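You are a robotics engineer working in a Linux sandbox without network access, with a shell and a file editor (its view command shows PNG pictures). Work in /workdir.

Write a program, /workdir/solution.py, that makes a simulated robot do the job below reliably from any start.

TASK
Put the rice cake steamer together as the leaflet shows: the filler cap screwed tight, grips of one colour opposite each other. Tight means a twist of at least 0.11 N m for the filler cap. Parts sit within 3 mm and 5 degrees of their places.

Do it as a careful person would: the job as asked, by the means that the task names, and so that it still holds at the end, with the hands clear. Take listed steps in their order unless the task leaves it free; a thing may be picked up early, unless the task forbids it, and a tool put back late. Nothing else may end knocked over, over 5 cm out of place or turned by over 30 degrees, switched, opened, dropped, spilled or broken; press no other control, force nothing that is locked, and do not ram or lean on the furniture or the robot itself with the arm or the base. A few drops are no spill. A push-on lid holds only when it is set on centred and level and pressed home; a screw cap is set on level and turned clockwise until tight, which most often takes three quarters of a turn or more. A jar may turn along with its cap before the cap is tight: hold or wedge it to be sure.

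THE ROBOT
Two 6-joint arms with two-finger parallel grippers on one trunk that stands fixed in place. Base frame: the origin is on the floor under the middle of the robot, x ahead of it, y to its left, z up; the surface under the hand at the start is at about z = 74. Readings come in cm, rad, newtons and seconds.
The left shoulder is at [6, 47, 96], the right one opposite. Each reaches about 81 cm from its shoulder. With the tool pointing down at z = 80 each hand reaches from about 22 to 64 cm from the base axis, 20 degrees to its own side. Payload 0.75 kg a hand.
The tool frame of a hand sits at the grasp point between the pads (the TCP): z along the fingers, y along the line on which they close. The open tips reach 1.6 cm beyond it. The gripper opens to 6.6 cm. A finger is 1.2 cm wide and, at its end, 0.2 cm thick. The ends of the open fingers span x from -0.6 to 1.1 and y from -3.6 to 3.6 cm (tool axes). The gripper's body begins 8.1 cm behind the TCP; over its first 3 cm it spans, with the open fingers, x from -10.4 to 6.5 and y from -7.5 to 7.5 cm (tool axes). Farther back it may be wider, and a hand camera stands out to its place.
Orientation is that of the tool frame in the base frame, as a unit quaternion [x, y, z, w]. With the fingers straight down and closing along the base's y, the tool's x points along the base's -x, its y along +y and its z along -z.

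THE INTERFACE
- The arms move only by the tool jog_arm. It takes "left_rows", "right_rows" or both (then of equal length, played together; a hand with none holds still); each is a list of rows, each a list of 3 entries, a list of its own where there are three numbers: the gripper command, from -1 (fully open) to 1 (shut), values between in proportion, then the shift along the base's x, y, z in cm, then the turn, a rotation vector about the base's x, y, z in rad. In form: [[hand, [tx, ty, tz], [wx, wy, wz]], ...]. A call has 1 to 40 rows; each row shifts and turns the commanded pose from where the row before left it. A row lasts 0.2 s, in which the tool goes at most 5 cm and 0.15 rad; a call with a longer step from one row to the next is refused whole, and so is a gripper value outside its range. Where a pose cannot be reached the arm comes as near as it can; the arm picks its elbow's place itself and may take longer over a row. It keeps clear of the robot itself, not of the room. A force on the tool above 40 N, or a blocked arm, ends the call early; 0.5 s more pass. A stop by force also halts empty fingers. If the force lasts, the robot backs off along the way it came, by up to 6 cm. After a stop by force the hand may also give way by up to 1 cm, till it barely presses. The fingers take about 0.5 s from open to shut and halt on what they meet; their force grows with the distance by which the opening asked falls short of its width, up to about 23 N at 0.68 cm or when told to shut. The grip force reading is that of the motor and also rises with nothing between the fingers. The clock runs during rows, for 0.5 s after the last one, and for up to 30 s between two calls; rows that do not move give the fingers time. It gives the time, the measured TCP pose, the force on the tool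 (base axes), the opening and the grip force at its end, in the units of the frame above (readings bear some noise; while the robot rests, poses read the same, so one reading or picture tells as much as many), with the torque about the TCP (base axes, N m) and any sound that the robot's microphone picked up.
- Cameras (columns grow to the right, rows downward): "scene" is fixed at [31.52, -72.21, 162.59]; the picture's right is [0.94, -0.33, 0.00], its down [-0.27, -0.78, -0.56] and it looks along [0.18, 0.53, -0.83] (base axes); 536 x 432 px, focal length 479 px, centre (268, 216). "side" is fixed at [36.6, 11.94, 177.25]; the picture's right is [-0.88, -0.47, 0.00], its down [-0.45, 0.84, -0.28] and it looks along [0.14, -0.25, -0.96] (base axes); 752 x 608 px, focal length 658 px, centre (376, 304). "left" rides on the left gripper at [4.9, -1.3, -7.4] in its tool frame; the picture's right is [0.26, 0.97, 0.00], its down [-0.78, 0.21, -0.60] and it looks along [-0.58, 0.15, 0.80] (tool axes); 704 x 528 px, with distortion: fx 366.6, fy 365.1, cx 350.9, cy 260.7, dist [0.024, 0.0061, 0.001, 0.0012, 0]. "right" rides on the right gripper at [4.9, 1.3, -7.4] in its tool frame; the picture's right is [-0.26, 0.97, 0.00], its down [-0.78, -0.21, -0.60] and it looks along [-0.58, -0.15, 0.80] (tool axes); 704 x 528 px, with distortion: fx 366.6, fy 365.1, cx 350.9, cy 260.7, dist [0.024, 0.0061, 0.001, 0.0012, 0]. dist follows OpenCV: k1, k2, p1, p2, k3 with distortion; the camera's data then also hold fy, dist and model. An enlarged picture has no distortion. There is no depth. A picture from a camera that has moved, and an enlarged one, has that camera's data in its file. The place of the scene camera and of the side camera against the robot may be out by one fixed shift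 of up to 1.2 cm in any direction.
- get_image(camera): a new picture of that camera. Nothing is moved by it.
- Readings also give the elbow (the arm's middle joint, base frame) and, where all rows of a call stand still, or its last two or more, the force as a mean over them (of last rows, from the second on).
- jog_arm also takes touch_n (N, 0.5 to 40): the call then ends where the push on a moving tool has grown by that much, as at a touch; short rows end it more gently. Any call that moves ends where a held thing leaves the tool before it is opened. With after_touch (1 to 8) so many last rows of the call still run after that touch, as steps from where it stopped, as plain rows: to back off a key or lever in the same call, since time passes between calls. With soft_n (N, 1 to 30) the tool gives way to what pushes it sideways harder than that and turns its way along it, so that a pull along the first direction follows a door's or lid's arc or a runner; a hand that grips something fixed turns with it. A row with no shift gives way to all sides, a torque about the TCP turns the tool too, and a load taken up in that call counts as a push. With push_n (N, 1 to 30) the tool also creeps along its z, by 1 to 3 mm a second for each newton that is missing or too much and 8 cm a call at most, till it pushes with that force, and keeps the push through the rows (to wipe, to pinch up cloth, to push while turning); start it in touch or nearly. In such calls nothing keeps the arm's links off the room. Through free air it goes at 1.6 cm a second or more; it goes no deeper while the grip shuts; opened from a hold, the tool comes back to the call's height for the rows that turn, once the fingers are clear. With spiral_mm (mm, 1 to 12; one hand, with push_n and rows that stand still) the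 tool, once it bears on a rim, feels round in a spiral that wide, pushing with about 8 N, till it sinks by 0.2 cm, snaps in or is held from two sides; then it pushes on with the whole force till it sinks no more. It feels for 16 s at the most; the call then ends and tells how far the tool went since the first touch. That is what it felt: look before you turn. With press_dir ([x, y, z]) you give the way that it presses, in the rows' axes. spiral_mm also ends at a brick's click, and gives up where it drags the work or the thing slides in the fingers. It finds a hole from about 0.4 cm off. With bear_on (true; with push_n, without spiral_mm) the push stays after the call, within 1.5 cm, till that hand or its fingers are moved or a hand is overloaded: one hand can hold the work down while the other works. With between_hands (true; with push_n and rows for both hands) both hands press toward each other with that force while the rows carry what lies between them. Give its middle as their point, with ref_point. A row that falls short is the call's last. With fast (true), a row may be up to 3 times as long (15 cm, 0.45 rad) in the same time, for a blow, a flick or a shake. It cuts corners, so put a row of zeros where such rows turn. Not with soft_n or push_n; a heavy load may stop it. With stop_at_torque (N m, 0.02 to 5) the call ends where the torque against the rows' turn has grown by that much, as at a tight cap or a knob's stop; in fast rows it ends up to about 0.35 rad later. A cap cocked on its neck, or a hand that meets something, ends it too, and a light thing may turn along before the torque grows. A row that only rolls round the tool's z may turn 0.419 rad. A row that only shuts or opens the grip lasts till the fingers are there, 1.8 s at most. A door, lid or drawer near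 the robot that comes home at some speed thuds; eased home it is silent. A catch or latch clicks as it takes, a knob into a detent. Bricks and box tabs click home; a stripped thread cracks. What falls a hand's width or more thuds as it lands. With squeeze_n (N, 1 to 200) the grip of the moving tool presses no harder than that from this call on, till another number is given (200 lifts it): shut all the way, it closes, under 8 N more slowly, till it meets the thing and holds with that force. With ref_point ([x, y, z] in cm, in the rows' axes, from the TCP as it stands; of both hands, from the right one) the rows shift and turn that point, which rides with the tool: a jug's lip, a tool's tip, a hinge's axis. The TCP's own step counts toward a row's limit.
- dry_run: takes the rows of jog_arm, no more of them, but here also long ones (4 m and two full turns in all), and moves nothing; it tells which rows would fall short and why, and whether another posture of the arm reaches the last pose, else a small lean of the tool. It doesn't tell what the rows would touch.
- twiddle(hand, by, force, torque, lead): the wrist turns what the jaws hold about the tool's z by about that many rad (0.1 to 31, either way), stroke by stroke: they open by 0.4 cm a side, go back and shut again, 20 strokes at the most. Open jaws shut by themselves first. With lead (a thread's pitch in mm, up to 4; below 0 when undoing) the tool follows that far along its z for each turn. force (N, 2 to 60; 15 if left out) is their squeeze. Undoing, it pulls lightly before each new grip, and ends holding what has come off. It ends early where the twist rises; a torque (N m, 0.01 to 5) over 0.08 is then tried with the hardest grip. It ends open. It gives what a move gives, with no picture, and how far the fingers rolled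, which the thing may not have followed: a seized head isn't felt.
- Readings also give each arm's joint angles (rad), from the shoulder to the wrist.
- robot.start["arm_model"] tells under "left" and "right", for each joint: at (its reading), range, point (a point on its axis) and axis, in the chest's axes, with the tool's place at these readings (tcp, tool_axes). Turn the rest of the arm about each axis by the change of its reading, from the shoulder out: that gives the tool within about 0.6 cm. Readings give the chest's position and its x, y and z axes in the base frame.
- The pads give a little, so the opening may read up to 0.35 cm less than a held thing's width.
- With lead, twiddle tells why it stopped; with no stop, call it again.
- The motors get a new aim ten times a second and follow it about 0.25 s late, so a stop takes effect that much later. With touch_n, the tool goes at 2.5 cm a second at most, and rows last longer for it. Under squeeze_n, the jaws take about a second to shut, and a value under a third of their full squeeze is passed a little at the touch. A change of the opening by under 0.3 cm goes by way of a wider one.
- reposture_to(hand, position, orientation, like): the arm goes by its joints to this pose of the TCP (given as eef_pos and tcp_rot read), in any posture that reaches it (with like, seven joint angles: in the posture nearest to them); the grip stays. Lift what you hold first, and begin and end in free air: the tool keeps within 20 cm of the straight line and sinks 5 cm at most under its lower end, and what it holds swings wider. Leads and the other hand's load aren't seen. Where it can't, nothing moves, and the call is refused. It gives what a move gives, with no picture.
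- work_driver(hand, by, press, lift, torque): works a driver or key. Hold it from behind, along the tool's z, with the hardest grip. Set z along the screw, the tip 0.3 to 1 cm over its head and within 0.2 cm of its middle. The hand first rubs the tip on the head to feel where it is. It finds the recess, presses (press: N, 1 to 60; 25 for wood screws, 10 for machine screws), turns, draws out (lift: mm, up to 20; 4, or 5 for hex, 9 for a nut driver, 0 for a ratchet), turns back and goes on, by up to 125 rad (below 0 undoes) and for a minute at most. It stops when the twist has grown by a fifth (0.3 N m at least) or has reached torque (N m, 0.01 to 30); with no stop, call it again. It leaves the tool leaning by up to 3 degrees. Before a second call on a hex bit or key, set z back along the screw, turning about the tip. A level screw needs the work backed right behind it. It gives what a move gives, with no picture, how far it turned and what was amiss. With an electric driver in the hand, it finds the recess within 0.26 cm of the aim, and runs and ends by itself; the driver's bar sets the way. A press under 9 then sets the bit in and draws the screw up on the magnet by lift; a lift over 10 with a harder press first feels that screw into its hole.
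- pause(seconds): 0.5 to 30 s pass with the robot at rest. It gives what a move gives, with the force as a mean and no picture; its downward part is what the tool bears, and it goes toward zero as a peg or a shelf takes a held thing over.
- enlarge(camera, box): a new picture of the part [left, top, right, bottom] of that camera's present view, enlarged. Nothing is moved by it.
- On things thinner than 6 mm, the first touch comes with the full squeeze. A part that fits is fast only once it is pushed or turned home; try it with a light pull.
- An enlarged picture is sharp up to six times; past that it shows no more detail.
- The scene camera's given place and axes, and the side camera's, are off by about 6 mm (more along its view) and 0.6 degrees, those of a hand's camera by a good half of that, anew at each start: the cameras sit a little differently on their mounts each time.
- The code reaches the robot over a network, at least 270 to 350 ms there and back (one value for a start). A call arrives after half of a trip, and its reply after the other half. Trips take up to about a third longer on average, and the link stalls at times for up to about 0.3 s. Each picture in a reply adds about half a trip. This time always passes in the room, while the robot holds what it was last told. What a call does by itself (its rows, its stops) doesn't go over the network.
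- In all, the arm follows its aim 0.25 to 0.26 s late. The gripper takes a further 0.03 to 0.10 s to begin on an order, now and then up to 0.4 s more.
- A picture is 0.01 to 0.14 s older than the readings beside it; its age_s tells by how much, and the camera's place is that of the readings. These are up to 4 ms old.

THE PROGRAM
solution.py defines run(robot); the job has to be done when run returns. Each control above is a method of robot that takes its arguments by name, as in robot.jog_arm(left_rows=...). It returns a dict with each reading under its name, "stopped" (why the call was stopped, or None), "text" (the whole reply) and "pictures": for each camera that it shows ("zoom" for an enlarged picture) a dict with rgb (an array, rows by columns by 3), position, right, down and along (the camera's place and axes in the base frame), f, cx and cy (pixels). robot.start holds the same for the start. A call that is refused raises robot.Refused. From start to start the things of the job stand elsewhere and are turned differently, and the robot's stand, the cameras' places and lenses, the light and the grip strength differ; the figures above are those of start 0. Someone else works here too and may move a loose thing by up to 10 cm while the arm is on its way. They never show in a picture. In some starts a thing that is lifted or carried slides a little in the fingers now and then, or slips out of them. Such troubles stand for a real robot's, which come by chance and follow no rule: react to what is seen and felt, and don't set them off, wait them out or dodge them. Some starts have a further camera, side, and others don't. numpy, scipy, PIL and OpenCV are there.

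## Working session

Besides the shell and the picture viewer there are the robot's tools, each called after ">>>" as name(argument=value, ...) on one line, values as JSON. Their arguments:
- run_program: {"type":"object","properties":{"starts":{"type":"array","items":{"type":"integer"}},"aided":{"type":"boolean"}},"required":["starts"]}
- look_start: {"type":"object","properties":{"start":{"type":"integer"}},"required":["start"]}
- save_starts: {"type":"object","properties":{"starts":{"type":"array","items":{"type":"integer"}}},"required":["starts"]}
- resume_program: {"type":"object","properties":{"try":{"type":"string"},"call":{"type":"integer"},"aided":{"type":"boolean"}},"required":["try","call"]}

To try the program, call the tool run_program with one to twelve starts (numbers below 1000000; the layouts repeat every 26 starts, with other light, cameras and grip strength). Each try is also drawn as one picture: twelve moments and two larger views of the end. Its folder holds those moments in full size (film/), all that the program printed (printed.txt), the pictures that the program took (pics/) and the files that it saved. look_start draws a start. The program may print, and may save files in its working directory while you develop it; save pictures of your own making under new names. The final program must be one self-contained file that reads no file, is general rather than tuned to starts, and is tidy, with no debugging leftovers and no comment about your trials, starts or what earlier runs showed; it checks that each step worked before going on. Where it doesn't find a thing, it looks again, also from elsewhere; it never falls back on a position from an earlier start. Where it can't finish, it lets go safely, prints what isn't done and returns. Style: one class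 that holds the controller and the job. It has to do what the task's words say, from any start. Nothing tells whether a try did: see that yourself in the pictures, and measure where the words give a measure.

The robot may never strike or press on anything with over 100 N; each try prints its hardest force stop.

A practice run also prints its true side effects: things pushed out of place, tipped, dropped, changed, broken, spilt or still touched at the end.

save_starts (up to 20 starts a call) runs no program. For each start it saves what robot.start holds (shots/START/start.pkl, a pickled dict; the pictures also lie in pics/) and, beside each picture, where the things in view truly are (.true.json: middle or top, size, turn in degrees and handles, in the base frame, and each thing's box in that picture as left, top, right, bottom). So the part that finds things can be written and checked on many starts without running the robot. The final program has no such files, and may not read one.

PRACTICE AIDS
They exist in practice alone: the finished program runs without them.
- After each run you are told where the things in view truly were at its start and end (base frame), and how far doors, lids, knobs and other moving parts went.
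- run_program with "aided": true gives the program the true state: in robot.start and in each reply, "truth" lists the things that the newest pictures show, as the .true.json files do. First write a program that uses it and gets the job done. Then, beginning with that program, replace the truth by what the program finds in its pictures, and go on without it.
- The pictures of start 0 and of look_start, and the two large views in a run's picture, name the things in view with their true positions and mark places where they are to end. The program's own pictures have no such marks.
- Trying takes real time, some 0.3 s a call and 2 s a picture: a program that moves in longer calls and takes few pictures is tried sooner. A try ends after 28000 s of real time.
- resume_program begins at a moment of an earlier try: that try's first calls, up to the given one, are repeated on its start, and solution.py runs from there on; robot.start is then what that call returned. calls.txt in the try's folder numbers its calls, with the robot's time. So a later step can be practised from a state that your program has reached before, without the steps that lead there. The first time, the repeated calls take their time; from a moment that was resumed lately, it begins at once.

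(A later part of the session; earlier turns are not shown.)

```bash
            short = move - (before - now)
            arm.lag[0] = np.clip(arm.lag[0] + short[1] / play, -1, 1)
            gain = min(1.5 * gain, 2.0) if abs(now[0]) > 0.04 and now[0] / (before[0] + 1e-9) > 0.7 else 0.8
            owed = max(owed - short[2], 0.0)
            if owed > 0.5:
                return False
        return True

    def travel(self, arm, p, R):
        """Goes to a pose by the lowest way that clears everything."""
        other = self.left if arm is self.right else self.right
        if not other.parked and apart(p, other.shoulder) < apart(p, arm.shoulder) + 50:
            self.park(other)
        ends = self.pose(arm), (p, R)
        solids, outline = self.solids(), hand_outline(self.opening(arm))
        needed = [min(self.room(arm, *end, solids, outline).min(), 2.5) - 0.1 for end in ends]
        best = None
        for height, inward in sorted(((z, d) for z in np.arange(min(ends[0][0][2], p[2]), 118, 2.0) for d in (0, 10)),
                                     key=sum):
            tops = [(within_reach(arm, np.r_[at[:2], max(at[2], height)], axes), axes) for at, axes in ends]
            middle = [(at - inward * heading(bearing(at - arm.shoulder)), axes) for at, axes in tops if inward]
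            corners = [ends[0], tops[0], *middle, tops[1], ends[1]]
            legs = [(a, b) for a, b in zip(corners, corners[1:]) if norm(a[0] - b[0]) > 0.01 or a[1] is not b[1]]
            spare = min(self.room(arm, at, axes, solids, outline).min()
                        - min(2.5, *(need + 0.4 * apart(at, end[0]) for need, end in zip(needed, ends)))
                        for leg in legs for at, axes in self.line(arm, *leg, 1.5))
            if best is None or spare > best[0]:
                best = spare, legs
            if spare > 0:
                break
        self.follow(arm, [pose for leg in best[1] for pose in self.line(arm, *leg, 2.2 if arm.hold else 3.0)])

    def park(self, arm):
        azimuth = -0.15 * np.sign(arm.shoulder[1])
        arm.parked = True
        self.travel(arm, np.r_[(arm.shoulder + 28 * heading(azimuth))[:2], 104], orient(azimuth))
        arm.parked = True

    def set_fingers(self, arm, opening):
        arm.grip = float(np.clip(1 - 2 * opening / FULL_OPENING, -1, 1))
        self.jog(arm, [STILL])

    # ------------------------------------------------------------ planning

    def solids(self, *without):
        """Everything that stands about, as upright cylinders."""
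        absent = [arm.hold.thing for arm in self.arms if arm.hold] + list(without)
        present = [t for t in self.things if not t.lost and not any(t is other for other in absent)]
        return np.array([s for t in present for s in solids_of(t)] + self.fixtures)

    def room(self, arm, p, R, solids, outline, carried=True):
        """The gap between the arm, with what it holds, and each solid."""
        wrist, elbow = p - arm.hand * R[:, 2], elbow_of(arm, inverse(arm, p, R))
        points = [outline @ R.T + p, np.linspace(wrist, elbow, 12) - 4.5 * UP]
        if arm.hold and carried:
            points.append(p + (arm.hold.foot + underside(arm.hold.thing.kind) @ arm.hold.axes.T) @ R.T)
        return gaps(np.vstack(points), solids)

    def ajar(self, kind):
        """The opening with which the fingers come to a part and leave it."""
        return SHAPES[kind].width + 1.7

    def grasp_pose(self, kind, foot, azimuth, tilt):
        shape, R = SHAPES[kind], orient(azimuth, tilt)
        height = shape.tip + (FINGER_END - shape.pad) * np.cos(tilt) + 0.55 * np.sin(tilt)
        return foot + height * UP - shape.pad * R[:, 2], R

    def best_azimuth(self, arm, kind, foot, tilt, solids, lift):
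        """The cheapest way to hold a part that stands at foot and to raise it by lift: (cost, azimuth)."""
        outline = hand_outline(self.ajar(kind))
        best = np.inf, None
        for swing in np.radians(sorted(range(-84, 85, 12), key=abs)):
            azimuth = bearing(foot - arm.shoulder) + swing
            p, R = self.grasp_pose(kind, foot, azimuth, tilt)
            reach = max(stretch(arm, p, R), stretch(arm, p + lift * UP, R))
            cost = 0.3 * abs(swing) + 2 * abs(swing) * tilt + 0.25 * max(reach - 56.5, 0) ** 2
            if reach > STRETCH or cost > best[0]:
                continue
            room = np.minimum(*(self.room(arm, p + z * UP, R, solids, outline, False) for z in (0, lift)))
            cost += 1.5 * (np.clip(1.6 - room, 0, None) ** 2).sum()
            if room.min() > 0.05 and cost < best[0]:
                best = cost, azimuth
        return best

    def plan_carry(self, arm, thing, feet, tilts, lift=4.0):
        """The best tilt, and the azimuths at both ends, for bringing a thing's foot to one of feet (place, cost)."""
        best = Record(cost=np.inf)
        here, there = self.solids(), self.solids(thing)
        for tilt in np.radians(tilts):
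            first, azimuth = self.best_azimuth(arm, thing.kind, thing.p, tilt, here, 4.0)
            for foot, cost in feet:
                cost += first + 2.5 * tilt ** 2
                if cost < best.cost:
                    more, final = self.best_azimuth(arm, thing.kind, foot, tilt, there, lift)
                    if cost + more < best.cost:
                        best = Record(cost=cost + more, arm=arm, tilt=tilt, azimuth=azimuth, final=final, foot=foot)
        return best if best.cost < np.inf else None

    def free_spots(self, thing):
        """Places on the table for a thing, clear of all else and of the pot's route, as (place, cost)."""
        radius = SHAPES[thing.kind].radius
        inset = min(radius + 2, 7)
        spots = level_grid(self.table[0] + inset, self.table[1] - inset, 2.0, TABLE)
        solids = self.solids(thing)
        gap = (apart(spots[:, None], solids[:, :2]) - solids[:, 3] - radius
               - np.clip(solids[:, 4] - TABLE - 6, 0, 12) / 3).min(1)
        for a, b in zip(self.route, self.route[1:]):
            gap = np.minimum(gap, off_segment(spots, a, b) - self.berth(thing) + 1)
        cost = 0.4 * np.clip(apart(spots, self.right.shoulder) - 53, 0, None) + 0.5 * np.clip(5 - gap, 0, None)
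        cost += 0.02 * apart(spots, thing.p) + 0.2 * np.clip(38 - apart(spots, self.right.shoulder), 0, None)
        return [(spots[k], cost[k]) for k in np.argsort(cost) if gap[k] > 1.5]

    def plan_hop(self, thing, nearer):
        """How to set a thing down elsewhere; if asked, nearer to the right arm than it is."""
        limit = apart(thing.p, self.right.shoulder) - 2 if nearer else np.inf
        spots = [spot for spot in self.free_spots(thing) if apart(spot[0], self.right.shoulder) < limit]
        plans = [self.plan_carry(arm, thing, [s for s in spots if 28 < apart(s[0], arm.shoulder) < 72][:120], HOP_TILTS)
                 for arm in self.arms]
        return min(filter(None, plans), key=lambda plan: plan.cost, default=None)

    def berth(self, thing):
        """How far from the pot's middle a loose thing has to stay."""
        return SHAPES['pot'].radius + SHAPES[thing.kind].radius + (3.5 if thing.kind == 'grip' else 1.5)

    def plan_route(self):
        """Straight legs that bring the pot well within the right arm's reach, past few loose things."""
        radius, pot = SHAPES['pot'].radius, self.pot.p
        rack = np.array([solid for solid in self.fixtures if solid[4] > TABLE and solid[3] < 9])
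        nodes = level_grid(self.table[0] + radius, self.table[1] - radius + 1, 2.0, TABLE)
        nodes = np.vstack([pot, nodes[nodes[:, 1] < pot[1] + 8]])
        a, b = nodes[:, None], nodes[None]
        cost = 1 + 0.03 * apart(a, b)
        for solid in rack:
            clear = min(radius + solid[3] + 1.0, apart(pot, solid) - 0.1)
            cost[off_segment(solid[:2], a[..., :2], b[..., :2]) < clear] = np.inf
        for thing in self.things:
            if thing.seat is None and thing.kind not in ('pot', 'tube'):
                cost += self.in_the_way(thing, a, b) * (3.0 if thing.kind in ('lid', 'guard') else 2.0)
        hook = 6.5 * (b - a) / (apart(a, b)[..., None] + 1e-6)
        reach = np.min([np.maximum(*(apart(end + hook, arm.shoulder) for end in (a, b))) for arm in self.arms], 0)
        cost += np.where(reach < 70.5, 0.15 * np.clip(reach - 63, 0, None), np.inf)
        total, previous = dijkstra(np.where(np.isfinite(cost), cost, 0), indices=0, return_predecessors=True)
        out = apart(nodes, self.right.shoulder)
        total += 0.25 * np.clip(out - 50, 0, None) + 2.5 * np.clip(out - WORK_REACH + 2, 0, None)
        total += 0.7 * np.clip(15 - apart(nodes[:, None], rack).min(1), 0, None) + np.clip(42 - out, 0, None)
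        route = [int(total.argmin())]
        while route[-1]:
            route.append(previous[route[-1]])
        return list(nodes[route[::-1]])

    def in_the_way(self, thing, a, b):
        clear = min(self.berth(thing), apart(thing.p, self.pot.p) - 0.3)
        return (off_segment(thing.p, a, b) < clear) | (apart(thing.p, b) < self.berth(thing))

    # ------------------------------------------------------------ looking

    def look(self, arm):
        picture = self.robot.get_image(camera=arm.name)['pictures'][arm.name]
        arm.view = make_view(arm, picture, self.opening(arm))
        arm.q = arm.view.q
        return arm.view

    def viewpoint(self, arm, thing, poses):
        """Of the tool poses, the best to see a thing from, past the fingers and what they hold; early ones win ties."""
        solids, outline = self.solids(thing), hand_outline(self.opening(arm))
        around, marks = self.solids(), marks_of(thing)
        places = thing.p + np.vstack([0 * UP, ring(0.6, 0, 4)])
        best = None
        for rank, (p, R) in enumerate(poses):
            p = within_reach(arm, p, R)
            view = altered(arm.view, eye=p + R @ arm.mount[0], axes=R @ arm.mount[1])
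            seen = match(view, marks, places, thing.axes, 0.3, 6, solids)[1].mean()
            merit = min(seen, 0.9) - 0.004 * rank - max(1.2 - self.room(arm, p, R, around, outline).min(), 0)
            if best is None or merit > best[0]:
                best = merit, p, R
        return best[1:]

    def locate(self, view, thing, within):
        """Measures a thing that stands near its known place; false if it is not there."""
        pose = measure(view, thing, within, self.solids(thing))
        if pose.score < 0.35 or pose.share < 0.5 or pose.seen < 0.2:
            return False
        thing.p, thing.axes = pose.p, pose.axes
        self.restack()
        return True

    def confirm(self, arm, thing, within):
        """Looks at a thing from where the hand is; a thing that is not there has to be searched for."""
        if not self.locate(self.look(arm), thing, within):
            thing.lost = True
            raise RuntimeError(f'the {thing.kind} is not where it was')

    def overlook(self, arm, place, views):
        """Pictures of a place from poses given as (how far short of it, height, swing, tilt)."""
        arm.grip, azimuth = -1.0, bearing(place - arm.shoulder)
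        for back, height, swing, tilt in views:
            R = orient(azimuth + swing, tilt)
            p = np.r_[(place - back * heading(azimuth))[:2], height]
            self.travel(arm, within_reach(arm, p + 1.5 * heading(azimuth), R) - 1.5 * heading(azimuth), R)
            yield self.look(arm)

    def sweep(self):
        """Pictures of the whole table from both hands."""
        views = []
        for arm in self.arms:
            inward = -np.sign(arm.shoulder[1])
            arm.grip = -1.0
            for reach, height, *angles in SURVEY:
                angle, swing, tilt = np.radians(angles) * [inward, inward, 1]
                if arm is self.right or angles[0] > 0:
                    p, R = np.r_[(arm.shoulder + reach * heading(angle))[:2], height], orient(angle + swing, tilt)
                    self.travel(arm, within_reach(arm, p, R), R)
                    views.append(self.look(arm))
            arm.balance = white_balance([view for view in views if view.arm is arm])
        return views

    def places_for(self, kind, low=(26, -82), high=(84, 70)):
        return level_grid(low, high, 0.35, TABLE + RACK_BOARD * (kind == 'tube'))

    def survey(self):
        """Finds all parts and the table's edges, and calibrates both arms on what they see."""
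        views, sightings = self.sweep(), []
        for kind, colour, _ in PARTS:
            sort = make_thing(kind, colour, None)
            for view in views if SHAPES[kind].radius < 5 else ():
                places = self.places_for(kind)
                for found in detect(view, sort, places[apart(places, view.eye) < 62], 0.72 if kind == 'seal' else 0.55):
                    sightings += sightings_of(view, sort, found.p) if found.seen > 0.8 else []
        calibrate(self.arms, views, [s for s in sightings if s.label.startswith(('cap', 'grip'))], (6, 4, 3, 2))
        if calibrate(self.arms, views, sightings, (2, 1, 0.5, 0.3, 0.2)) > 0.35:
            raise RuntimeError('the views of the table do not agree')
        self.things = []
        for kind, colour, count in PARTS:
            places = find(views, make_thing(kind, colour, None), self.places_for(kind), count, self.solids())
            if len(places) < count:
                raise RuntimeError(f'only {len(places)} of {count} found: {colour or ""} {kind}')
            self.things += [make_thing(kind, colour, p) for p in places]
        self.pot, self.guard, self.lid = (next(t for t in self.things if t.kind == k) for k in ('pot', 'guard', 'lid'))
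        overview = list(views)
        for arm, disc in ((self.right, self.guard), (self.left, self.lid)):
            views += self.overlook(arm, disc.p, CLOSE_UPS)
            views += self.overlook(arm, self.pot.p, CLOSE_UPS[:1])
        self.refine(views)
        self.map_table(overview)

    def refine(self, views):
        """Calibrates on the parts' outlines, and places each part by the view that shows it best."""
        sightings, best = [], []
        for thing in self.things:
            solids, shown = self.solids(thing), []
            for view in views:
                if apart(thing.p, view.eye) < 55 and match(
                        view, marks_of(thing, False), thing.p[None], thing.axes, 0.3, solids=solids)[1][0] > 0.7:
                    pose = measure(view, thing, 1.2, solids, rise=0.5)
                    if pose.share > 0.65 and pose.score > 0.4:
                        sightings += sightings_of(view, thing, pose.p, pose.axes)
                        shown.append((pose.share * pose.seen / norm(pose.p - view.eye), view))
            best.append(max(shown, key=lambda entry: entry[0], default=(0, None))[1])
        calibrate(self.arms, views, sightings, (0.5, 0.3, 0.15, 0.08))
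        for thing, view in zip(self.things, best):
            if view:
                self.locate(view, thing, 1.2)

    def map_table(self, views):
        """The table's usable corners, and the rack and the wall as fixed solids."""
        low = np.min([t.p[:2] - SHAPES[t.kind].radius for t in self.things], 0)
        high = np.max([t.p[:2] + SHAPES[t.kind].radius for t in self.things], 0)
        x, y, _ = np.eye(3)
        along_x, along_y = np.arange(2, 24.0)[:, None] * x, np.arange(0, high[1] - low[1])[:, None] * y
        corner = np.r_[low, TABLE]
        front, right = low[0] - table_edge(views, corner, -x, along_y), low[1] - table_edge(views, corner, -y, along_x)
        left = high[1] + table_edge(views, np.r_[low[0], high[1], TABLE], y, along_x)
        self.table = np.array([[front, right], [self.pot.p[0] + SHAPES['pot'].radius + 2, left]])
        pegs = np.array(sorted((t.p for t in self.things if t.kind == 'tube'), key=lambda p: p[1]))
        overhang = (pegs[-1] - pegs[0]) / 12
        board = np.linspace(pegs[0] - overhang, pegs[-1] + overhang, 8)
        self.fixtures = ([(p[0], p[1], -9, 3.0, TABLE + RACK_BOARD) for p in board]
                         + [(p[0], p[1], -9, 0.95, PEG_TOP) for p in pegs] + [(55, left + 500, -9, 500, 200)])

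    def search(self, thing):
        """Finds a lost thing again: first around its last place, then on the whole table."""
        arm = min(self.arms, key=lambda arm: apart(thing.p, arm.shoulder))
        for scope in (16, 40, 160):
            views = list(self.overlook(arm, thing.p, OVERLOOKS)) if scope < 100 else self.sweep()
            places = self.places_for(thing.kind, np.maximum(thing.p[:2] - scope, self.table[0]),
                                     np.minimum(thing.p[:2] + scope, (84, self.table[1, 1])))
            places[:, 2] = thing.p[2]
            for place in find(views, thing, places, 1, self.solids()):
                thing.p, thing.lost = place, False
                self.restack()
                return
            arm = self.right
        raise LookupError(f'the {thing.kind} is nowhere to be seen')

    # ------------------------------------------------------------ handling

    def held_pose(self, arm, foot, azimuth):
        """The tool pose that has the held part upright with its foot at foot."""
        R = orient(azimuth, arm.hold.tilt)
        R = rot(np.cross(R @ arm.hold.axes[:, 2], UP)) @ R
        return foot - R @ arm.hold.foot, R

    def lose_hold(self, arm):
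        thing, (p, R) = arm.hold.thing, self.pose(arm)
        thing.p, thing.lost = np.r_[(p + R @ arm.hold.foot)[:2], TABLE], True
        arm.hold = None
        raise RuntimeError(f'the {thing.kind} has left the fingers')

    def check_hold(self, arm):
        """Measures how the part sits in the fingers. Gives the picture, with the part masked."""
        view, hold = self.look(arm), arm.hold
        pose = measure_held(view, hold.thing, hold)
        hold.sure = pose.share > 0.45
        if hold.sure:
            hold.foot, hold.axes = view.R.T @ (pose.p - view.p), view.R.T @ pose.axes
        shape = SHAPES[hold.thing.kind]
        outline = np.vstack([ring(shape.radius, z, 24) for z in (0, shape.height if shape.radius < 5 else 1)])
        cover(view, project(view, view.p + (hold.foot + outline @ hold.axes.T) @ view.R.T), 4)
        return view

    def pick(self, thing, plan):
        arm, shape = plan.arm, SHAPES[thing.kind]
        above = shape.height - shape.tip + 1.2 if thing.kind != 'lid' else 2.5
        p, R = self.grasp_pose(thing.kind, thing.p, plan.azimuth, plan.tilt)
        arm.grip = -1.0
        self.travel(arm, within_reach(arm, p + (above + 3) * UP - 3 * R[:, 2], R), R)
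        self.confirm(arm, thing, 3.0)
        if apart(p, self.grasp_pose(thing.kind, thing.p, plan.azimuth, plan.tilt)[0]) > 1.2:
            raise RuntimeError(f'the {thing.kind} has moved')
        arm.grip = 1 - 2 * self.ajar(thing.kind) / FULL_OPENING
        self.glide(arm, self.grasp_pose(thing.kind, thing.p + above * UP, plan.azimuth, plan.tilt)[0], R, 1.2)
        self.confirm(arm, thing, 0.8)
        p = self.grasp_pose(thing.kind, thing.p, plan.azimuth, plan.tilt)[0]
        self.glide(arm, p + 0.7 * UP, R, 0.8)
        reached = self.steer(arm, 0 * UP, p, 0.45)
        if reached:
            self.set_fingers(arm, 0)
        if not reached or not -0.45 < self.opening(arm) - shape.width < (1.1 if thing.kind == 'lid' else 0.25):
            thing.lost = True
            raise RuntimeError(f'the fingers missed the {thing.kind}')
        p, R = self.pose(arm)
        foot = R.T @ (thing.p - p)
        arm.hold = Record(thing=thing, tilt=plan.tilt, foot=foot * [1, 0, 1], axes=R.T @ thing.axes, sure=False)
        self.rise(arm, 5.0 if thing.kind == 'tube' else 2.5, 0.7)
        self.check_hold(arm)

    def let_go(self, arm):
        """Opens the fingers and draws them clear of the part."""
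        thing, (p, R) = arm.hold.thing, self.pose(arm)
        thing.p, thing.axes = p + R @ arm.hold.foot, turn(2, bearing(R @ arm.hold.axes[:, 0]))
        arm.hold = None
        self.set_fingers(arm, self.ajar(thing.kind))

    def put_down(self, plan):
        arm, thing = plan.arm, plan.arm.hold.thing
        shape = SHAPES[thing.kind]
        self.travel(arm, *self.held_pose(arm, plan.foot + 2.5 * UP, plan.final))
        self.check_hold(arm)
        self.glide(arm, *self.held_pose(arm, plan.foot + 0.6 * UP, plan.final), 0.8)
        self.steer(arm, arm.hold.foot, plan.foot - 0.05 * UP, 0.4)
        self.let_go(arm)
        thing.p[2] = TABLE
        self.rise(arm, min(shape.height - shape.tip, 3) + 3)
        self.confirm(arm, thing, 1.5)

    def hop(self, thing, nearer):
        plan = self.plan_hop(thing, nearer)
        if plan is None:
            raise LookupError(f'the {thing.kind} is out of reach')
        self.pick(thing, plan)
        self.put_down(plan)

    def plan_drag(self, goal):
        """The arm and the tool poses that draw the pot to goal, shut fingers hooked inside its wall."""
        shape, start, outline = SHAPES['pot'], self.pot.p, hand_outline(0.0)
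        way, solids = (goal - start) / apart(goal, start), self.solids(self.pot, *self.placed())
        best = Record(cost=np.inf)
        for arm in self.arms:
            for tilt in np.radians(HOP_TILTS[:-1]):
                poses, cost = [], tilt ** 2
                for middle, slack in ((start, 1.2), (goal, 0.0)):
                    R = orient(bearing(middle + 7 * way - arm.shoulder), tilt)
                    finger = np.linspace(outline[:12], outline[36:48], 20).reshape(-1, 3) @ R.T
                    lift = shape.height - HOOK_DEPTH - finger[:, 2].min()
                    lead = (finger[finger[:, 2] + lift < shape.height] @ way).max()
                    p = middle + (shape.bore - lead - slack) * way + lift * UP
                    cost += 0.25 * max(stretch(arm, p, R) - 56.5, 0) ** 2 + 100 * (stretch(arm, p, R) > STRETCH)
                    poses.append((p, R))
                room = min(self.room(arm, *pose, solids, outline).min() for pose in self.line(arm, *poses, 3.0))
                cost += 10 * max(1.0 - room, 0)
                if cost < best.cost:
                    best = Record(cost=cost, arm=arm, poses=poses, way=way)
        return best

    def drag(self, goal):
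        plan = self.plan_drag(goal)
        arm, start = plan.arm, self.pot.p
        if not self.locate(next(self.overlook(arm, start, OVERLOOKS)), self.pot, 3.0):
            self.pot.lost = True
        if self.pot.lost or apart(self.pot.p, start) > 1.5:
            raise RuntimeError('the pot has moved')
        plan = self.plan_drag(goal)
        arm, ((p, R), end) = plan.arm, plan.poses
        arm.grip = 1.0
        self.travel(arm, within_reach(arm, p + (HOOK_DEPTH + 3) * UP, R), R)
        self.glide(arm, p, R, 0.8)
        self.glide(arm, *end, 0.9, touching=True)
        self.pot.p = goal
        self.restack()
        self.glide(arm, end[0] - 1.8 * plan.way, end[1])
        self.rise(arm, HOOK_DEPTH + 3)
        if not self.locate(next(self.overlook(arm, goal, OVERLOOKS)), self.pot, 4.0):
            self.pot.lost = True

    # ------------------------------------------------------------ the job

    def lay_out_seats(self):
        """The leaflet's steps in order. A seat lies on a base; a part enters it so far above its foot."""
        def seat(kind, base, offset, entry, colour=None):
            return Record(kind=kind, colour=colour, base=base, offset=offset, entry=entry, part=None)

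        pot, nozzle, feet = SHAPES['pot'].height, SHAPES['nozzle'].height, ring(NOZZLE_CIRCLE, LID_PLATE, 4)
        ring_height = SHAPES['seal'].height
        self.seats = [seat('guard', self.pot, LEDGE * UP, pot - LEDGE), seat('lid', self.pot, (pot - SPIGOT) * UP, SPIGOT),
                      seat('cap', self.lid, CAP_SEAT * UP, NECK_TOP - CAP_SEAT)]
        self.seats += [seat('seal', self.lid, foot, nozzle) for foot in feet]
        self.seats += [seat('tube', self.lid, foot + ring_height * UP, nozzle - ring_height) for foot in feet]
        self.seats += [seat('grip', self.lid, foot + ring_height * UP, SHAPES['tube'].height, colour)
                       for foot, colour in zip(feet, ('green', 'purple') * 2)]

    def foot_of(self, seat):
        return seat.base.p + seat.base.axes @ seat.offset

    def placed(self):
        return [seat.part for seat in self.seats if seat.part]

    def restack(self):
        """Moves the parts that are in place along with the pot or the lid."""
        if self.seats and self.lid.seat:
            self.pot.p = np.r_[self.lid.p[:2], TABLE]
        for thing in self.placed():
            thing.p = self.foot_of(thing.seat)

    def guide_of(self, seat):
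        """What a small part is lowered onto."""
        foot = self.foot_of(seat)
        if seat.kind == 'grip':
            return make_thing('mouth', None, foot)
        return make_thing('neck' if seat.kind == 'cap' else 'nozzle', None, np.r_[foot[:2], self.lid.p[2] + LID_PLATE])

    def plan_install(self, thing, seat):
        """How the right hand brings a thing to its seat, letting go as low as the hand can get."""
        tilts = (0,) if thing.kind == 'cap' else INSTALL_TILTS
        drops = (0.5, 1.5, 2.5, 3.5) if thing.kind == 'grip' else (0.0,)
        plans = [self.plan_carry(self.right, thing, [(self.foot_of(seat) + drop * UP, 0.5 * drop)], tilts,
                                 seat.entry + 1.6 - drop) for drop in drops]
        return min(filter(None, plans), key=lambda plan: plan.cost, default=None)

    def sight_pot(self, plan):
        """Measures the pot from just above the pose in which a disc will go in."""
        arm = plan.arm
        p, R = self.grasp_pose('guard', self.pot.p + 18 * UP, plan.final, plan.tilt)
        arm.grip = -1.0
        self.travel(arm, within_reach(arm, p - 3 * heading(plan.final), R), R)
        self.confirm(arm, self.pot, 2.0)

    def sight_guide(self, arm, seat, azimuth):
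        """Measures the top of the nozzle, neck or tube in one picture with the held part."""
        guide = self.guide_of(seat)
        top = guide.p + SHAPES[guide.kind].height * UP
        out, side = heading(azimuth), heading(azimuth + np.pi / 2)
        shifts = [z * UP + x * out + y * side for z in (2.5, 4, 6) for x in (1.5, 0, 3, -2) for y in (0, 3, -3)]
        poses = [self.held_pose(arm, top + shift, azimuth) for shift in shifts]
        for _ in range(2):
            p, R = self.viewpoint(arm, guide, poses)
            self.travel(arm, p, R)
            pose = measure(self.check_hold(arm), guide, 1.5, self.solids())
            if pose.score > 0.35 and pose.share > 0.6 and pose.seen > 0.5:
                return pose.p + SHAPES[guide.kind].height * UP
            poses = [other for other in poses if apart(other[0], p) > 2.5]
        self.lid.lost = True
        raise RuntimeError(f'the {guide.kind} is not where it was')

    def enter(self, arm, seat, azimuth):
        """Brings the held part's foot just into its seat; false if it catches."""
        small = seat.base is self.lid
        if small:
            mouth = self.sight_guide(arm, seat, azimuth)
        else:
            mouth = self.foot_of(seat) + seat.entry * UP
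            self.travel(arm, *self.held_pose(arm, mouth + 3 * UP, azimuth))
            self.check_hold(arm)
        self.glide(arm, *self.held_pose(arm, mouth + 2.1 * UP, azimuth), 0.8)
        self.glide(arm, *self.held_pose(arm, mouth + 1.4 * UP, azimuth), 0.35)
        self.check_hold(arm)
        if not arm.hold.sure or (arm.view.R @ arm.hold.axes)[2, 2] < np.cos(0.05):
            return False
        depth = min(seat.entry, 1.1)
        if not (self.steer(arm, arm.hold.foot, mouth + 0.25 * UP, 0.3, 0.06)
                and self.steer(arm, arm.hold.foot, mouth - depth * UP, 0.45)):
            return False
        view = self.check_hold(arm)
        return (arm.hold.sure and (view.p + view.R @ arm.hold.foot)[2] < mouth[2] - depth + 0.35
                and (view.R @ arm.hold.axes)[2, 2] > np.cos(0.1 if small else 0.035))

    def screw(self, arm):
        """Turns the held cap clockwise, pressing it on, till the twist has grown enough."""
        for _ in range(8):
            if ROLL_LIMIT - arm.q[5] < 0.3:
                self.let_go(arm)
                self.jog(arm, [(0 * UP, -0.4 * arm.aim[1][:, 2])] * 10, fast=False)
                self.set_fingers(arm, 0)
            rows = min(int((ROLL_LIMIT - arm.q[5]) / 0.08), 40)
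            self.jog(arm, [(0 * UP, 0.08 * arm.aim[1][:, 2])] * rows, push_n=CAP_PUSH, stop_at_torque=TIGHT_TWIST)
            if self.state['stopped']:
                return
        raise RuntimeError('the cap does not get tight')

    def install(self, thing, seat, plan):
        arm, azimuth = plan.arm, plan.final
        if seat.base is self.pot:
            self.sight_pot(plan)
        self.pick(thing, plan)
        if thing.kind == 'cap':
            azimuth = bearing(self.lid.p - arm.shoulder) + ROLL_LIMIT - 0.15 + arm.offsets[5]
        for _ in range(4 if seat.base is self.lid else 2):
            if self.enter(arm, seat, azimuth):
                break
            self.rise(arm, 2.5, 0.6)
        else:
            raise RuntimeError(f'the {thing.kind} does not go in')
        if thing.kind == 'cap':
            self.screw(arm)
        elif seat.entry > 1.1:
            p, R = self.pose(arm)
            foot = p + R @ arm.hold.foot
            goal = np.r_[(self.foot_of(seat) if thing.kind == 'grip' else foot)[:2], plan.foot[2]]
            self.glide(arm, p + goal - foot + 0.4 * UP, R, 0.5, touching=True)
            self.steer(arm, arm.hold.foot, goal - 0.05 * UP, 0.45)
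        self.let_go(arm)
        seat.part, thing.seat = thing, seat
        self.lid.capped |= thing.kind == 'cap'
        self.restack()
        top = max(solid[4] for solid in solids_of(thing)) + (6.5 if thing.kind == 'grip' else 0)
        self.rise(arm, max(top, 83) + 3 - self.pose(arm)[0][2])
        self.check_seat(arm, seat)

    def check_seat(self, arm, seat):
        thing = seat.part
        azimuth = bearing(thing.p - arm.shoulder)
        arm.grip = -1.0
        poses = [(np.r_[(thing.p - back * heading(azimuth + swing))[:2], z], orient(azimuth + swing, tilt))
                 for z in (thing.p[2] + 13, 101) for back in (5, 9) for swing in (0, 0.6, -0.6, 1.2, -1.2) for tilt in (0.0,)]
        self.travel(arm, *self.viewpoint(arm, thing, poses))
        view = self.look(arm)
        if thing is self.lid or self.lid.seat:
            self.locate(view, self.lid, 1.0)

    def next_seat(self):
        """The first open step; among like ones the farthest, so that no hand reaches over a tall part."""
        waiting = [seat for seat in self.seats if not seat.part]
        return max((seat for seat in waiting if seat.kind == waiting[0].kind),
                   key=lambda seat: apart(self.foot_of(seat), self.right.shoulder), default=None)

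    def advance(self):
        """Does the next thing that the state of the table calls for."""
        if not self.seats:
            self.survey()
            return self.lay_out_seats()
        for thing in self.things:
            if thing.lost:
                return self.search(thing)
        if not self.lid.seat and (len(self.route) != 1 or apart(self.route[0], self.pot.p) > 2):
            self.route = self.plan_route()
            if len(self.route) > 1:
                for thing in sorted(self.things, key=lambda t: SHAPES[t.kind].radius):
                    if thing.seat is None and thing.kind not in ('pot', 'tube') and self.in_the_way(thing, *self.route[:2]):
                        return self.hop(thing, nearer=False)
                self.drag(self.route[1])
                self.route = self.route[1:]
                return None
        seat = self.next_seat()
        loose = [t for t in self.things if t.kind == seat.kind and t.colour == seat.colour and t.seat is None]
        loose.sort(key=lambda t: apart(t.p, self.pot.p if t.kind == 'tube' else self.right.shoulder))
        for thing in loose:
            plan = self.plan_install(thing, seat)
            if plan:
                return self.install(thing, seat, plan)
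        return self.hop(loose[0], nearer=True)

    def recover(self):
        """Frees both hands after a setback: what they hold goes down on the table."""
        for arm in self.arms:
            if arm.hold:
                spots = [s for s in self.free_spots(arm.hold.thing) if 28 < apart(s[0], arm.shoulder) < 72]
                solids, kind = self.solids(), arm.hold.thing.kind
                ways = [(*self.best_azimuth(arm, kind, foot, arm.hold.tilt, solids, 4.0), foot, cost) for foot, cost in spots]
                _, azimuth, foot, _ = min(ways, key=lambda way: way[0] + way[3])
                self.put_down(Record(arm=arm, foot=foot, final=azimuth))
            elif not arm.parked:
                self.set_fingers(arm, max(self.opening(arm) + 1.5, 4.5))
                self.rise(arm, 4.0)

    def work(self):
        setbacks, upset = 0, False
        while setbacks < 25 and (not self.seats or self.next_seat()):
            try:
                if upset:
                    self.recover()
                upset = False
                self.advance()
            except (RuntimeError, self.robot.Refused) as setback:
                print(f'Setback: {setback}')
                setbacks, upset = setbacks + 1, True
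            except LookupError as reason:
                print(f'Cannot go on: {reason}')
                break
        for arm in self.arms:
            self.park(arm)
E
python - <<'E'
s=open('/workdir/src/a_head.py').read()
s=s.replace("TIGHT_TWIST, CAP_PUSH = 0.16, 8.0\n","""OVERLOOKS = ((12, 103, 0, 0), (14, 105, 0.6, 0.1), (14, 105, -0.6, 0.1))
INSTALL_TILTS, HOP_TILTS = (0, 10, 20), (0, 10, 20, 28, 36, 44, 50)
WORK_REACH, HOOK_DEPTH = 56.0, 2.2
TIGHT_TWIST, CAP_PUSH, ROLL_LIMIT = 0.16, 8.0, 2.85
STILL = np.zeros(3), np.zeros(3)
""")
s=s.replace("RACK_BOARD, CHAMFER = 1.2, 0.12","RACK_BOARD, PEG_TOP, CAP_SEAT, CHAMFER = 1.2, 79.0, 2.6, 0.12")
s=s.replace('''def nozzles(lid):''','''def make_thing(kind, colour, p):
    return Record(kind=kind, colour=colour, p=p, axes=np.eye(3), seat=None, capped=False, lost=False)


def nozzles(lid):''')
open('/workdir/src/a_head.py','w').write(s)
E
```

```text
(no output)
```

```bash
cd /workdir && ls && wc -l src/*.py && cat src/a_head.py
```

```text
an1.py
an10.py
an11.py
an2.py
an3.py
an4.py
an5.py
an6.py
an7.py
an8.py
an9.py
base0.py
data.py
dims.py
dims2.py
dump.py
e1.py
e2.py
e3.py
e4.py
kin0.py
lay.py
lay2.py
mont.py
pics
plan0.py
plan1.py
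runs
shots
solution.py
src
src_old3
start0
t1.py
tmp
v1.py
v10.py
v11.py
v12.py
v13.py
v14.py
v15.py
v16.py
v17.py
v18.py
v19.py
v2.py
v20.py
v3.py
v4.py
v5.py
v6.py
v7.py
v8.py
v9.py
vis0.py
vt.py
  226 src/a_head.py
  410 src/b_vision.py
  745 src/c_ctrl.py
   69 src/dev.py
   43 src/k.py
   31 src/x1.py
   57 src/x2.py
   24 src/x3.py
   22 src/x4.py
 1627 total
"""Assemble the rice cake steamer with two soft arms and their hand cameras.

Lengths are in cm, angles in rad. A thing's place is the middle of its foot.
"""
from types import SimpleNamespace as Record

import cv2
import numpy as np
from numpy.linalg import norm
from scipy import ndimage, optimize
from scipy.sparse.csgraph import dijkstra
from scipy.spatial import cKDTree
from scipy.spatial.transform import Rotation

TABLE = 74.0
UP = np.array([0.0, 0.0, 1.0])

# radius, height: the outline. width: what the fingers close on. tip: how high over the
# foot the fingertips stay. pad: how far beyond the TCP the part's axis crosses the pads.
SHAPES = {
    'pot': Record(radius=9.8, height=8.5, bore=9.27),
    'guard': Record(radius=9.1, height=2.6, width=1.76, tip=0.75, pad=0.8),
    'lid': Record(radius=9.8, height=5.8, width=2.4, tip=2.15, pad=1.1),
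    'cap': Record(radius=1.75, height=1.9, width=3.5, tip=0.35, pad=0.8),
    'seal': Record(radius=1.9, height=1.2, width=3.8, tip=0.2, pad=1.1, bore=1.0),
    'tube': Record(radius=1.4, height=12.0, width=2.8, tip=9.4, pad=0.2, bore=1.0),
    'grip': Record(radius=1.85, height=5.5, width=3.7, tip=3.3, pad=0.4, bore=1.45),
    'nozzle': Record(radius=0.9, height=4.47, bore=0.615),
    'neck': Record(radius=1.2, height=1.74, bore=0.935),
    'mouth': Record(radius=1.4, height=12.0, bore=1.0),
}
LEDGE, GUARD_PLATE = 4.6, 0.42
SPIGOT, LID_PLATE, FLANGE_TOP, NECK_TOP = 1.0, 1.33, 2.0, 3.07
NOZZLE_CIRCLE, NOZZLE_RADIUS, FLANGE_RADIUS, NECK_BORE = 5.8, 0.9, 1.66, 0.935
GUARD_DOTS, DOT_RADIUS = ((2.8, 8), (5.0, 16), (7.2, 24)), 0.17
RACK_BOARD, PEG_TOP, CAP_SEAT, CHAMFER = 1.2, 79.0, 2.6, 0.12

JOINTS = [0, 1, 3, 4, 5, 6]
WRIST_TO_TOOL = np.array([[0.0, 0.0, 1.0], [0.0, 1.0, 0.0], [-1.0, 0.0, 0.0]])
FULL_OPENING, FINGER_END = 6.6, 1.6
ERROR_SPREAD = np.array([0.03, 0.012, 0.012, 0.08, 0.04, 0.05, 0.7, 0.4, 0.35, 0.005, 0.007] + [0.3, 0.25, 0.4] + [0.005] * 3)
STRETCH = 59.6  # greatest distance from shoulder to wrist that is asked for

# kind, colour, how many
PARTS = (('cap', None, 1), ('grip', 'green', 2), ('grip', 'purple', 2), ('tube', None, 4),
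         ('pot', None, 1), ('lid', None, 1), ('guard', None, 1), ('seal', None, 4))
# Tool poses to survey from: reach, height, and in degrees the bearing toward the middle, swing and tilt.
SURVEY = ((30, 113, 60, 0, -8), (30, 113, 40, 0, -8), (30, 113, 20, 0, -8), (30, 113, 8, -20, -8),
          (30, 113, -24, 0, -8), (45, 104, -12, -25, -10), (45, 104, 7, -30, -10), (48, 102, 10, 35, 0),
          (42, 108, 22, -30, 12), (48, 102, 36, 30, -12), (46, 104, 52, -20, 5))
# Tool poses about a disc to calibrate from: how far short of it, height, swing and tilt.
CLOSE_UPS = ((12, 98, 0, 0), (10, 96, 1.0, 0), (10, 96, -1.0, 0), (7, 92, 0, 0.5), (8, 92, 0.5, 0.25), (8, 92, -0.5, 0.25))
OVERLOOKS = ((12, 103, 0, 0), (14, 105, 0.6, 0.1), (14, 105, -0.6, 0.1))
INSTALL_TILTS, HOP_TILTS = (0, 10, 20), (0, 10, 20, 28, 36, 44, 50)
WORK_REACH, HOOK_DEPTH = 56.0, 2.2
TIGHT_TWIST, CAP_PUSH, ROLL_LIMIT = 0.16, 8.0, 2.85
STILL = np.zeros(3), np.zeros(3)


# ---------------------------------------------------------------- geometry

def rot(vector):
    return cv2.Rodrigues(np.asarray(vector, float))[0]


def rotvec(matrix):
    return Rotation.from_matrix(matrix).as_rotvec()


def turn(axis, angle):
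    """Rotation about the x (0), y (1) or z (2) axis."""
    c, s = np.cos(angle), np.sin(angle)
    return np.array([[[1, 0, 0], [0, c, -s], [0, s, c]],
                     [[c, 0, s], [0, 1, 0], [-s, 0, c]],
                     [[c, -s, 0], [s, c, 0], [0, 0, 1]]][axis])


def orient(azimuth, tilt=0.0):
    """Tool axes with the fingers down, leaning out by tilt toward azimuth; the jaws close level."""
    return turn(2, azimuth) @ turn(1, np.pi / 2 - tilt) @ WRIST_TO_TOOL


def bearing(vector):
    return np.arctan2(vector[1], vector[0])


def heading(angle):
    return np.stack([np.cos(angle), np.sin(angle), np.zeros_like(angle)], -1)


def ring(radius, z, count, phase=0.0):
    return radius * heading(phase + np.arange(count) * 2 * np.pi / count) + z * UP


def apart(a, b):
    """Level distance."""
    return norm(a[..., :2] - b[..., :2], axis=-1)


def off_segment(point, a, b):
    """Level distance of a point from the segments a-b."""
    way, to = (b - a)[..., :2], (point - a)[..., :2]
    share = np.clip((way * to).sum(-1) / ((way * way).sum(-1) + 1e-9), 0, 1)
    return norm(to - share[..., None] * way, axis=-1)


def make_thing(kind, colour, p):
    return Record(kind=kind, colour=colour, p=p, axes=np.eye(3), seat=None, capped=False, lost=False)


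def nozzles(lid):
    """Where the four nozzles stand on the lid's plate."""
    return lid.p + ring(NOZZLE_CIRCLE, LID_PLATE, 4) @ lid.axes.T


# ---------------------------------------------------------------- the arm

def make_arm(model, chest):
    """Link lengths from the arm model; a mirrored arm's joints are given the usual signs."""
    side = np.sign(model['axis'][0][2])
    sign = np.array([side, 1, 1, side, 1, side])
    point, at = np.array(model['point']) + chest, np.array(model['at'])[JOINTS] * sign
    shoulder, elbow, wrist = point[1], point[3], point[5]
    upper = elbow - shoulder
    return Record(
        shoulder=shoulder, lean=np.eye(3), offsets=np.zeros(6), upper=norm(upper), fore=norm(wrist - elbow),
        hand=norm(np.array(model['tcp']) + chest - wrist),
        rise=np.arctan2(upper[2], upper @ heading(at[0])) + at[1])


def set_errors(arm, errors):
    """Sets how the real arm differs from the ideal one: joint zeros, its base's pose, its camera's mount."""
    arm.errors, arm.offsets = errors, errors[:6]
    arm.shoulder, arm.lean = arm.ideal.shoulder + errors[6:9], rot([*errors[9:11], 0])
    arm.mount = arm.ideal.mount[0] + errors[11:14], rot(errors[14:]) @ arm.ideal.mount[1]


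def elbow_of(arm, q):
    q = q + arm.offsets
    rise = arm.rise - q[1]
    return arm.shoulder + arm.upper * arm.lean @ (np.cos(rise) * heading(q[0]) + np.sin(rise) * UP)


def forward(arm, q):
    elbow, q = elbow_of(arm, q), q + arm.offsets
    fore = arm.lean @ turn(2, q[0]) @ turn(1, q[1] + q[2] - np.pi / 2)
    R = fore @ turn(0, q[3]) @ turn(1, q[4]) @ turn(0, q[5]) @ WRIST_TO_TOOL
    return elbow + arm.fore * fore[:, 0] + arm.hand * R[:, 2], R


def inverse(arm, p, R):
    """Joint angles with the elbow up; a wrist out of reach is drawn in."""
    w = (p - arm.hand * R[:, 2] - arm.shoulder) @ arm.lean
    d = min(norm(w), arm.upper + arm.fore - 0.02)
    pitch = np.arctan2(w[2], np.hypot(w[0], w[1]))
    upper = pitch + np.arccos((d * d + arm.upper ** 2 - arm.fore ** 2) / (2 * d * arm.upper))
    fore = pitch - np.arccos((d * d + arm.fore ** 2 - arm.upper ** 2) / (2 * d * arm.fore))
    M = (arm.lean @ turn(2, bearing(w)) @ turn(1, -fore)).T @ R @ WRIST_TO_TOOL.T
    return np.array([bearing(w), arm.rise - upper, np.pi / 2 - fore - arm.rise + upper,
                     np.arctan2(M[1, 0], -M[2, 0]), np.arccos(np.clip(M[0, 0], -1, 1)),
                     np.arctan2(M[0, 1], M[0, 2])]) - arm.offsets


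def stretch(arm, p, R):
    return norm(p - arm.hand * R[:, 2] - arm.shoulder)


def within_reach(arm, p, R):
    """The same TCP place, drawn in toward the shoulder if the wrist cannot get there."""
    w = p - arm.hand * R[:, 2] - arm.shoulder
    out = np.hypot(w[0], w[1]) - np.sqrt(STRETCH ** 2 - w[2] ** 2)
    return p - max(out, 0.0) * heading(bearing(w))


def droop(arm, q):
    """Per joint, how far it hangs off its aim, and the half-width of its friction band."""
    p, R = forward(arm, q)
    out = [(at - arm.shoulder) @ heading(q[0]) for at in (elbow_of(arm, q), p - arm.hand * R[:, 2], p)]
    load = 0.094 * out[0] + 0.092 * out[1] + 0.035 * out[2]
    sag = np.array([0, 0.0036 * load, 0.003, 0, 0, 0])
    band = np.array([0.0025, 0.0095 + 0.00145 * load, 0.008, 0.0025, 0.0037, 0.004])
    return sag, band


def hand_outline(opening):
    """Points on the fingers, the gripper's body and its cameras, in the tool frame."""
    points = []
    for back in np.arange(0.0, 9.8, 1.2):
        for side in (-1, 1):
            for x in (-0.55 - 0.04 * back, 0.55 + 0.24 * back):
                for y in (0.0, 0.25 + 0.2 * back, 0.25 + 0.4 * back):
                    points.append((x, side * (opening / 2 + y), FINGER_END - back))
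    for z, wide in ((-8.1, 5.5), (-11.1, 5.5), (-15.0, 3.0), (-20.0, 3.0)):
        points += [(x, y, z) for x in (-3.0, -1.0, 1.0, 3.0) for y in np.linspace(-wide, wide, 7)]
    points += [(x, y, z) for x in np.linspace(-10.4, -4.5, 4) for y in (-2.4, 0, 2.4) for z in (-8.1, -12)]
    points += [(x, y, z) for x in (3.8, 5.2, 6.5) for y in (-2.6, -1, 1, 2.6) for z in (-7.2, -10.5)]
    return np.array(points)


def gaps(points, solids):
    """Least distance of the points from each upright hollow cylinder (x, y, bore, radius, top)."""
    d = np.hypot(points[:, :1] - solids[:, 0], points[:, 1:2] - solids[:, 1])
    beside, above = np.maximum(d - solids[:, 3], solids[:, 2] - d), points[:, 2:] - solids[:, 4]
    return np.where((beside > 0) & (above > 0), np.hypot(beside, above), np.maximum(beside, above)).min(0)


def solids_of(thing):
    x, y, z = thing.p
    shape = SHAPES[thing.kind]
    if thing.kind == 'pot':
        return [(x, y, shape.bore, shape.radius, z + shape.height)]
    if thing.kind == 'guard':
        return [(x, y, -9, shape.radius, z + GUARD_PLATE), (x, y, -9, shape.width / 2, z + shape.height)]
    if thing.kind == 'lid':
        return [(x, y, -9, shape.radius, z + LID_PLATE), (x, y, -9, shape.width / 2, z + NECK_TOP)] + [
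            (n[0], n[1], -9, NOZZLE_RADIUS, z + shape.height) for n in nozzles(thing)]
    return [(x, y, -9, shape.radius, z + shape.height)]


def underside(kind):
    """Points on a carried thing that may meet something, about its foot."""
    radius = SHAPES[kind].radius
    if radius > 5:
        return np.vstack([ring(r, 0, int(4 * r)) for r in (radius, 0.7 * radius, 0.35 * radius)])
    return np.vstack([ring(radius, z, 8) for z in (0, SHAPES[kind].height / 2)])
```

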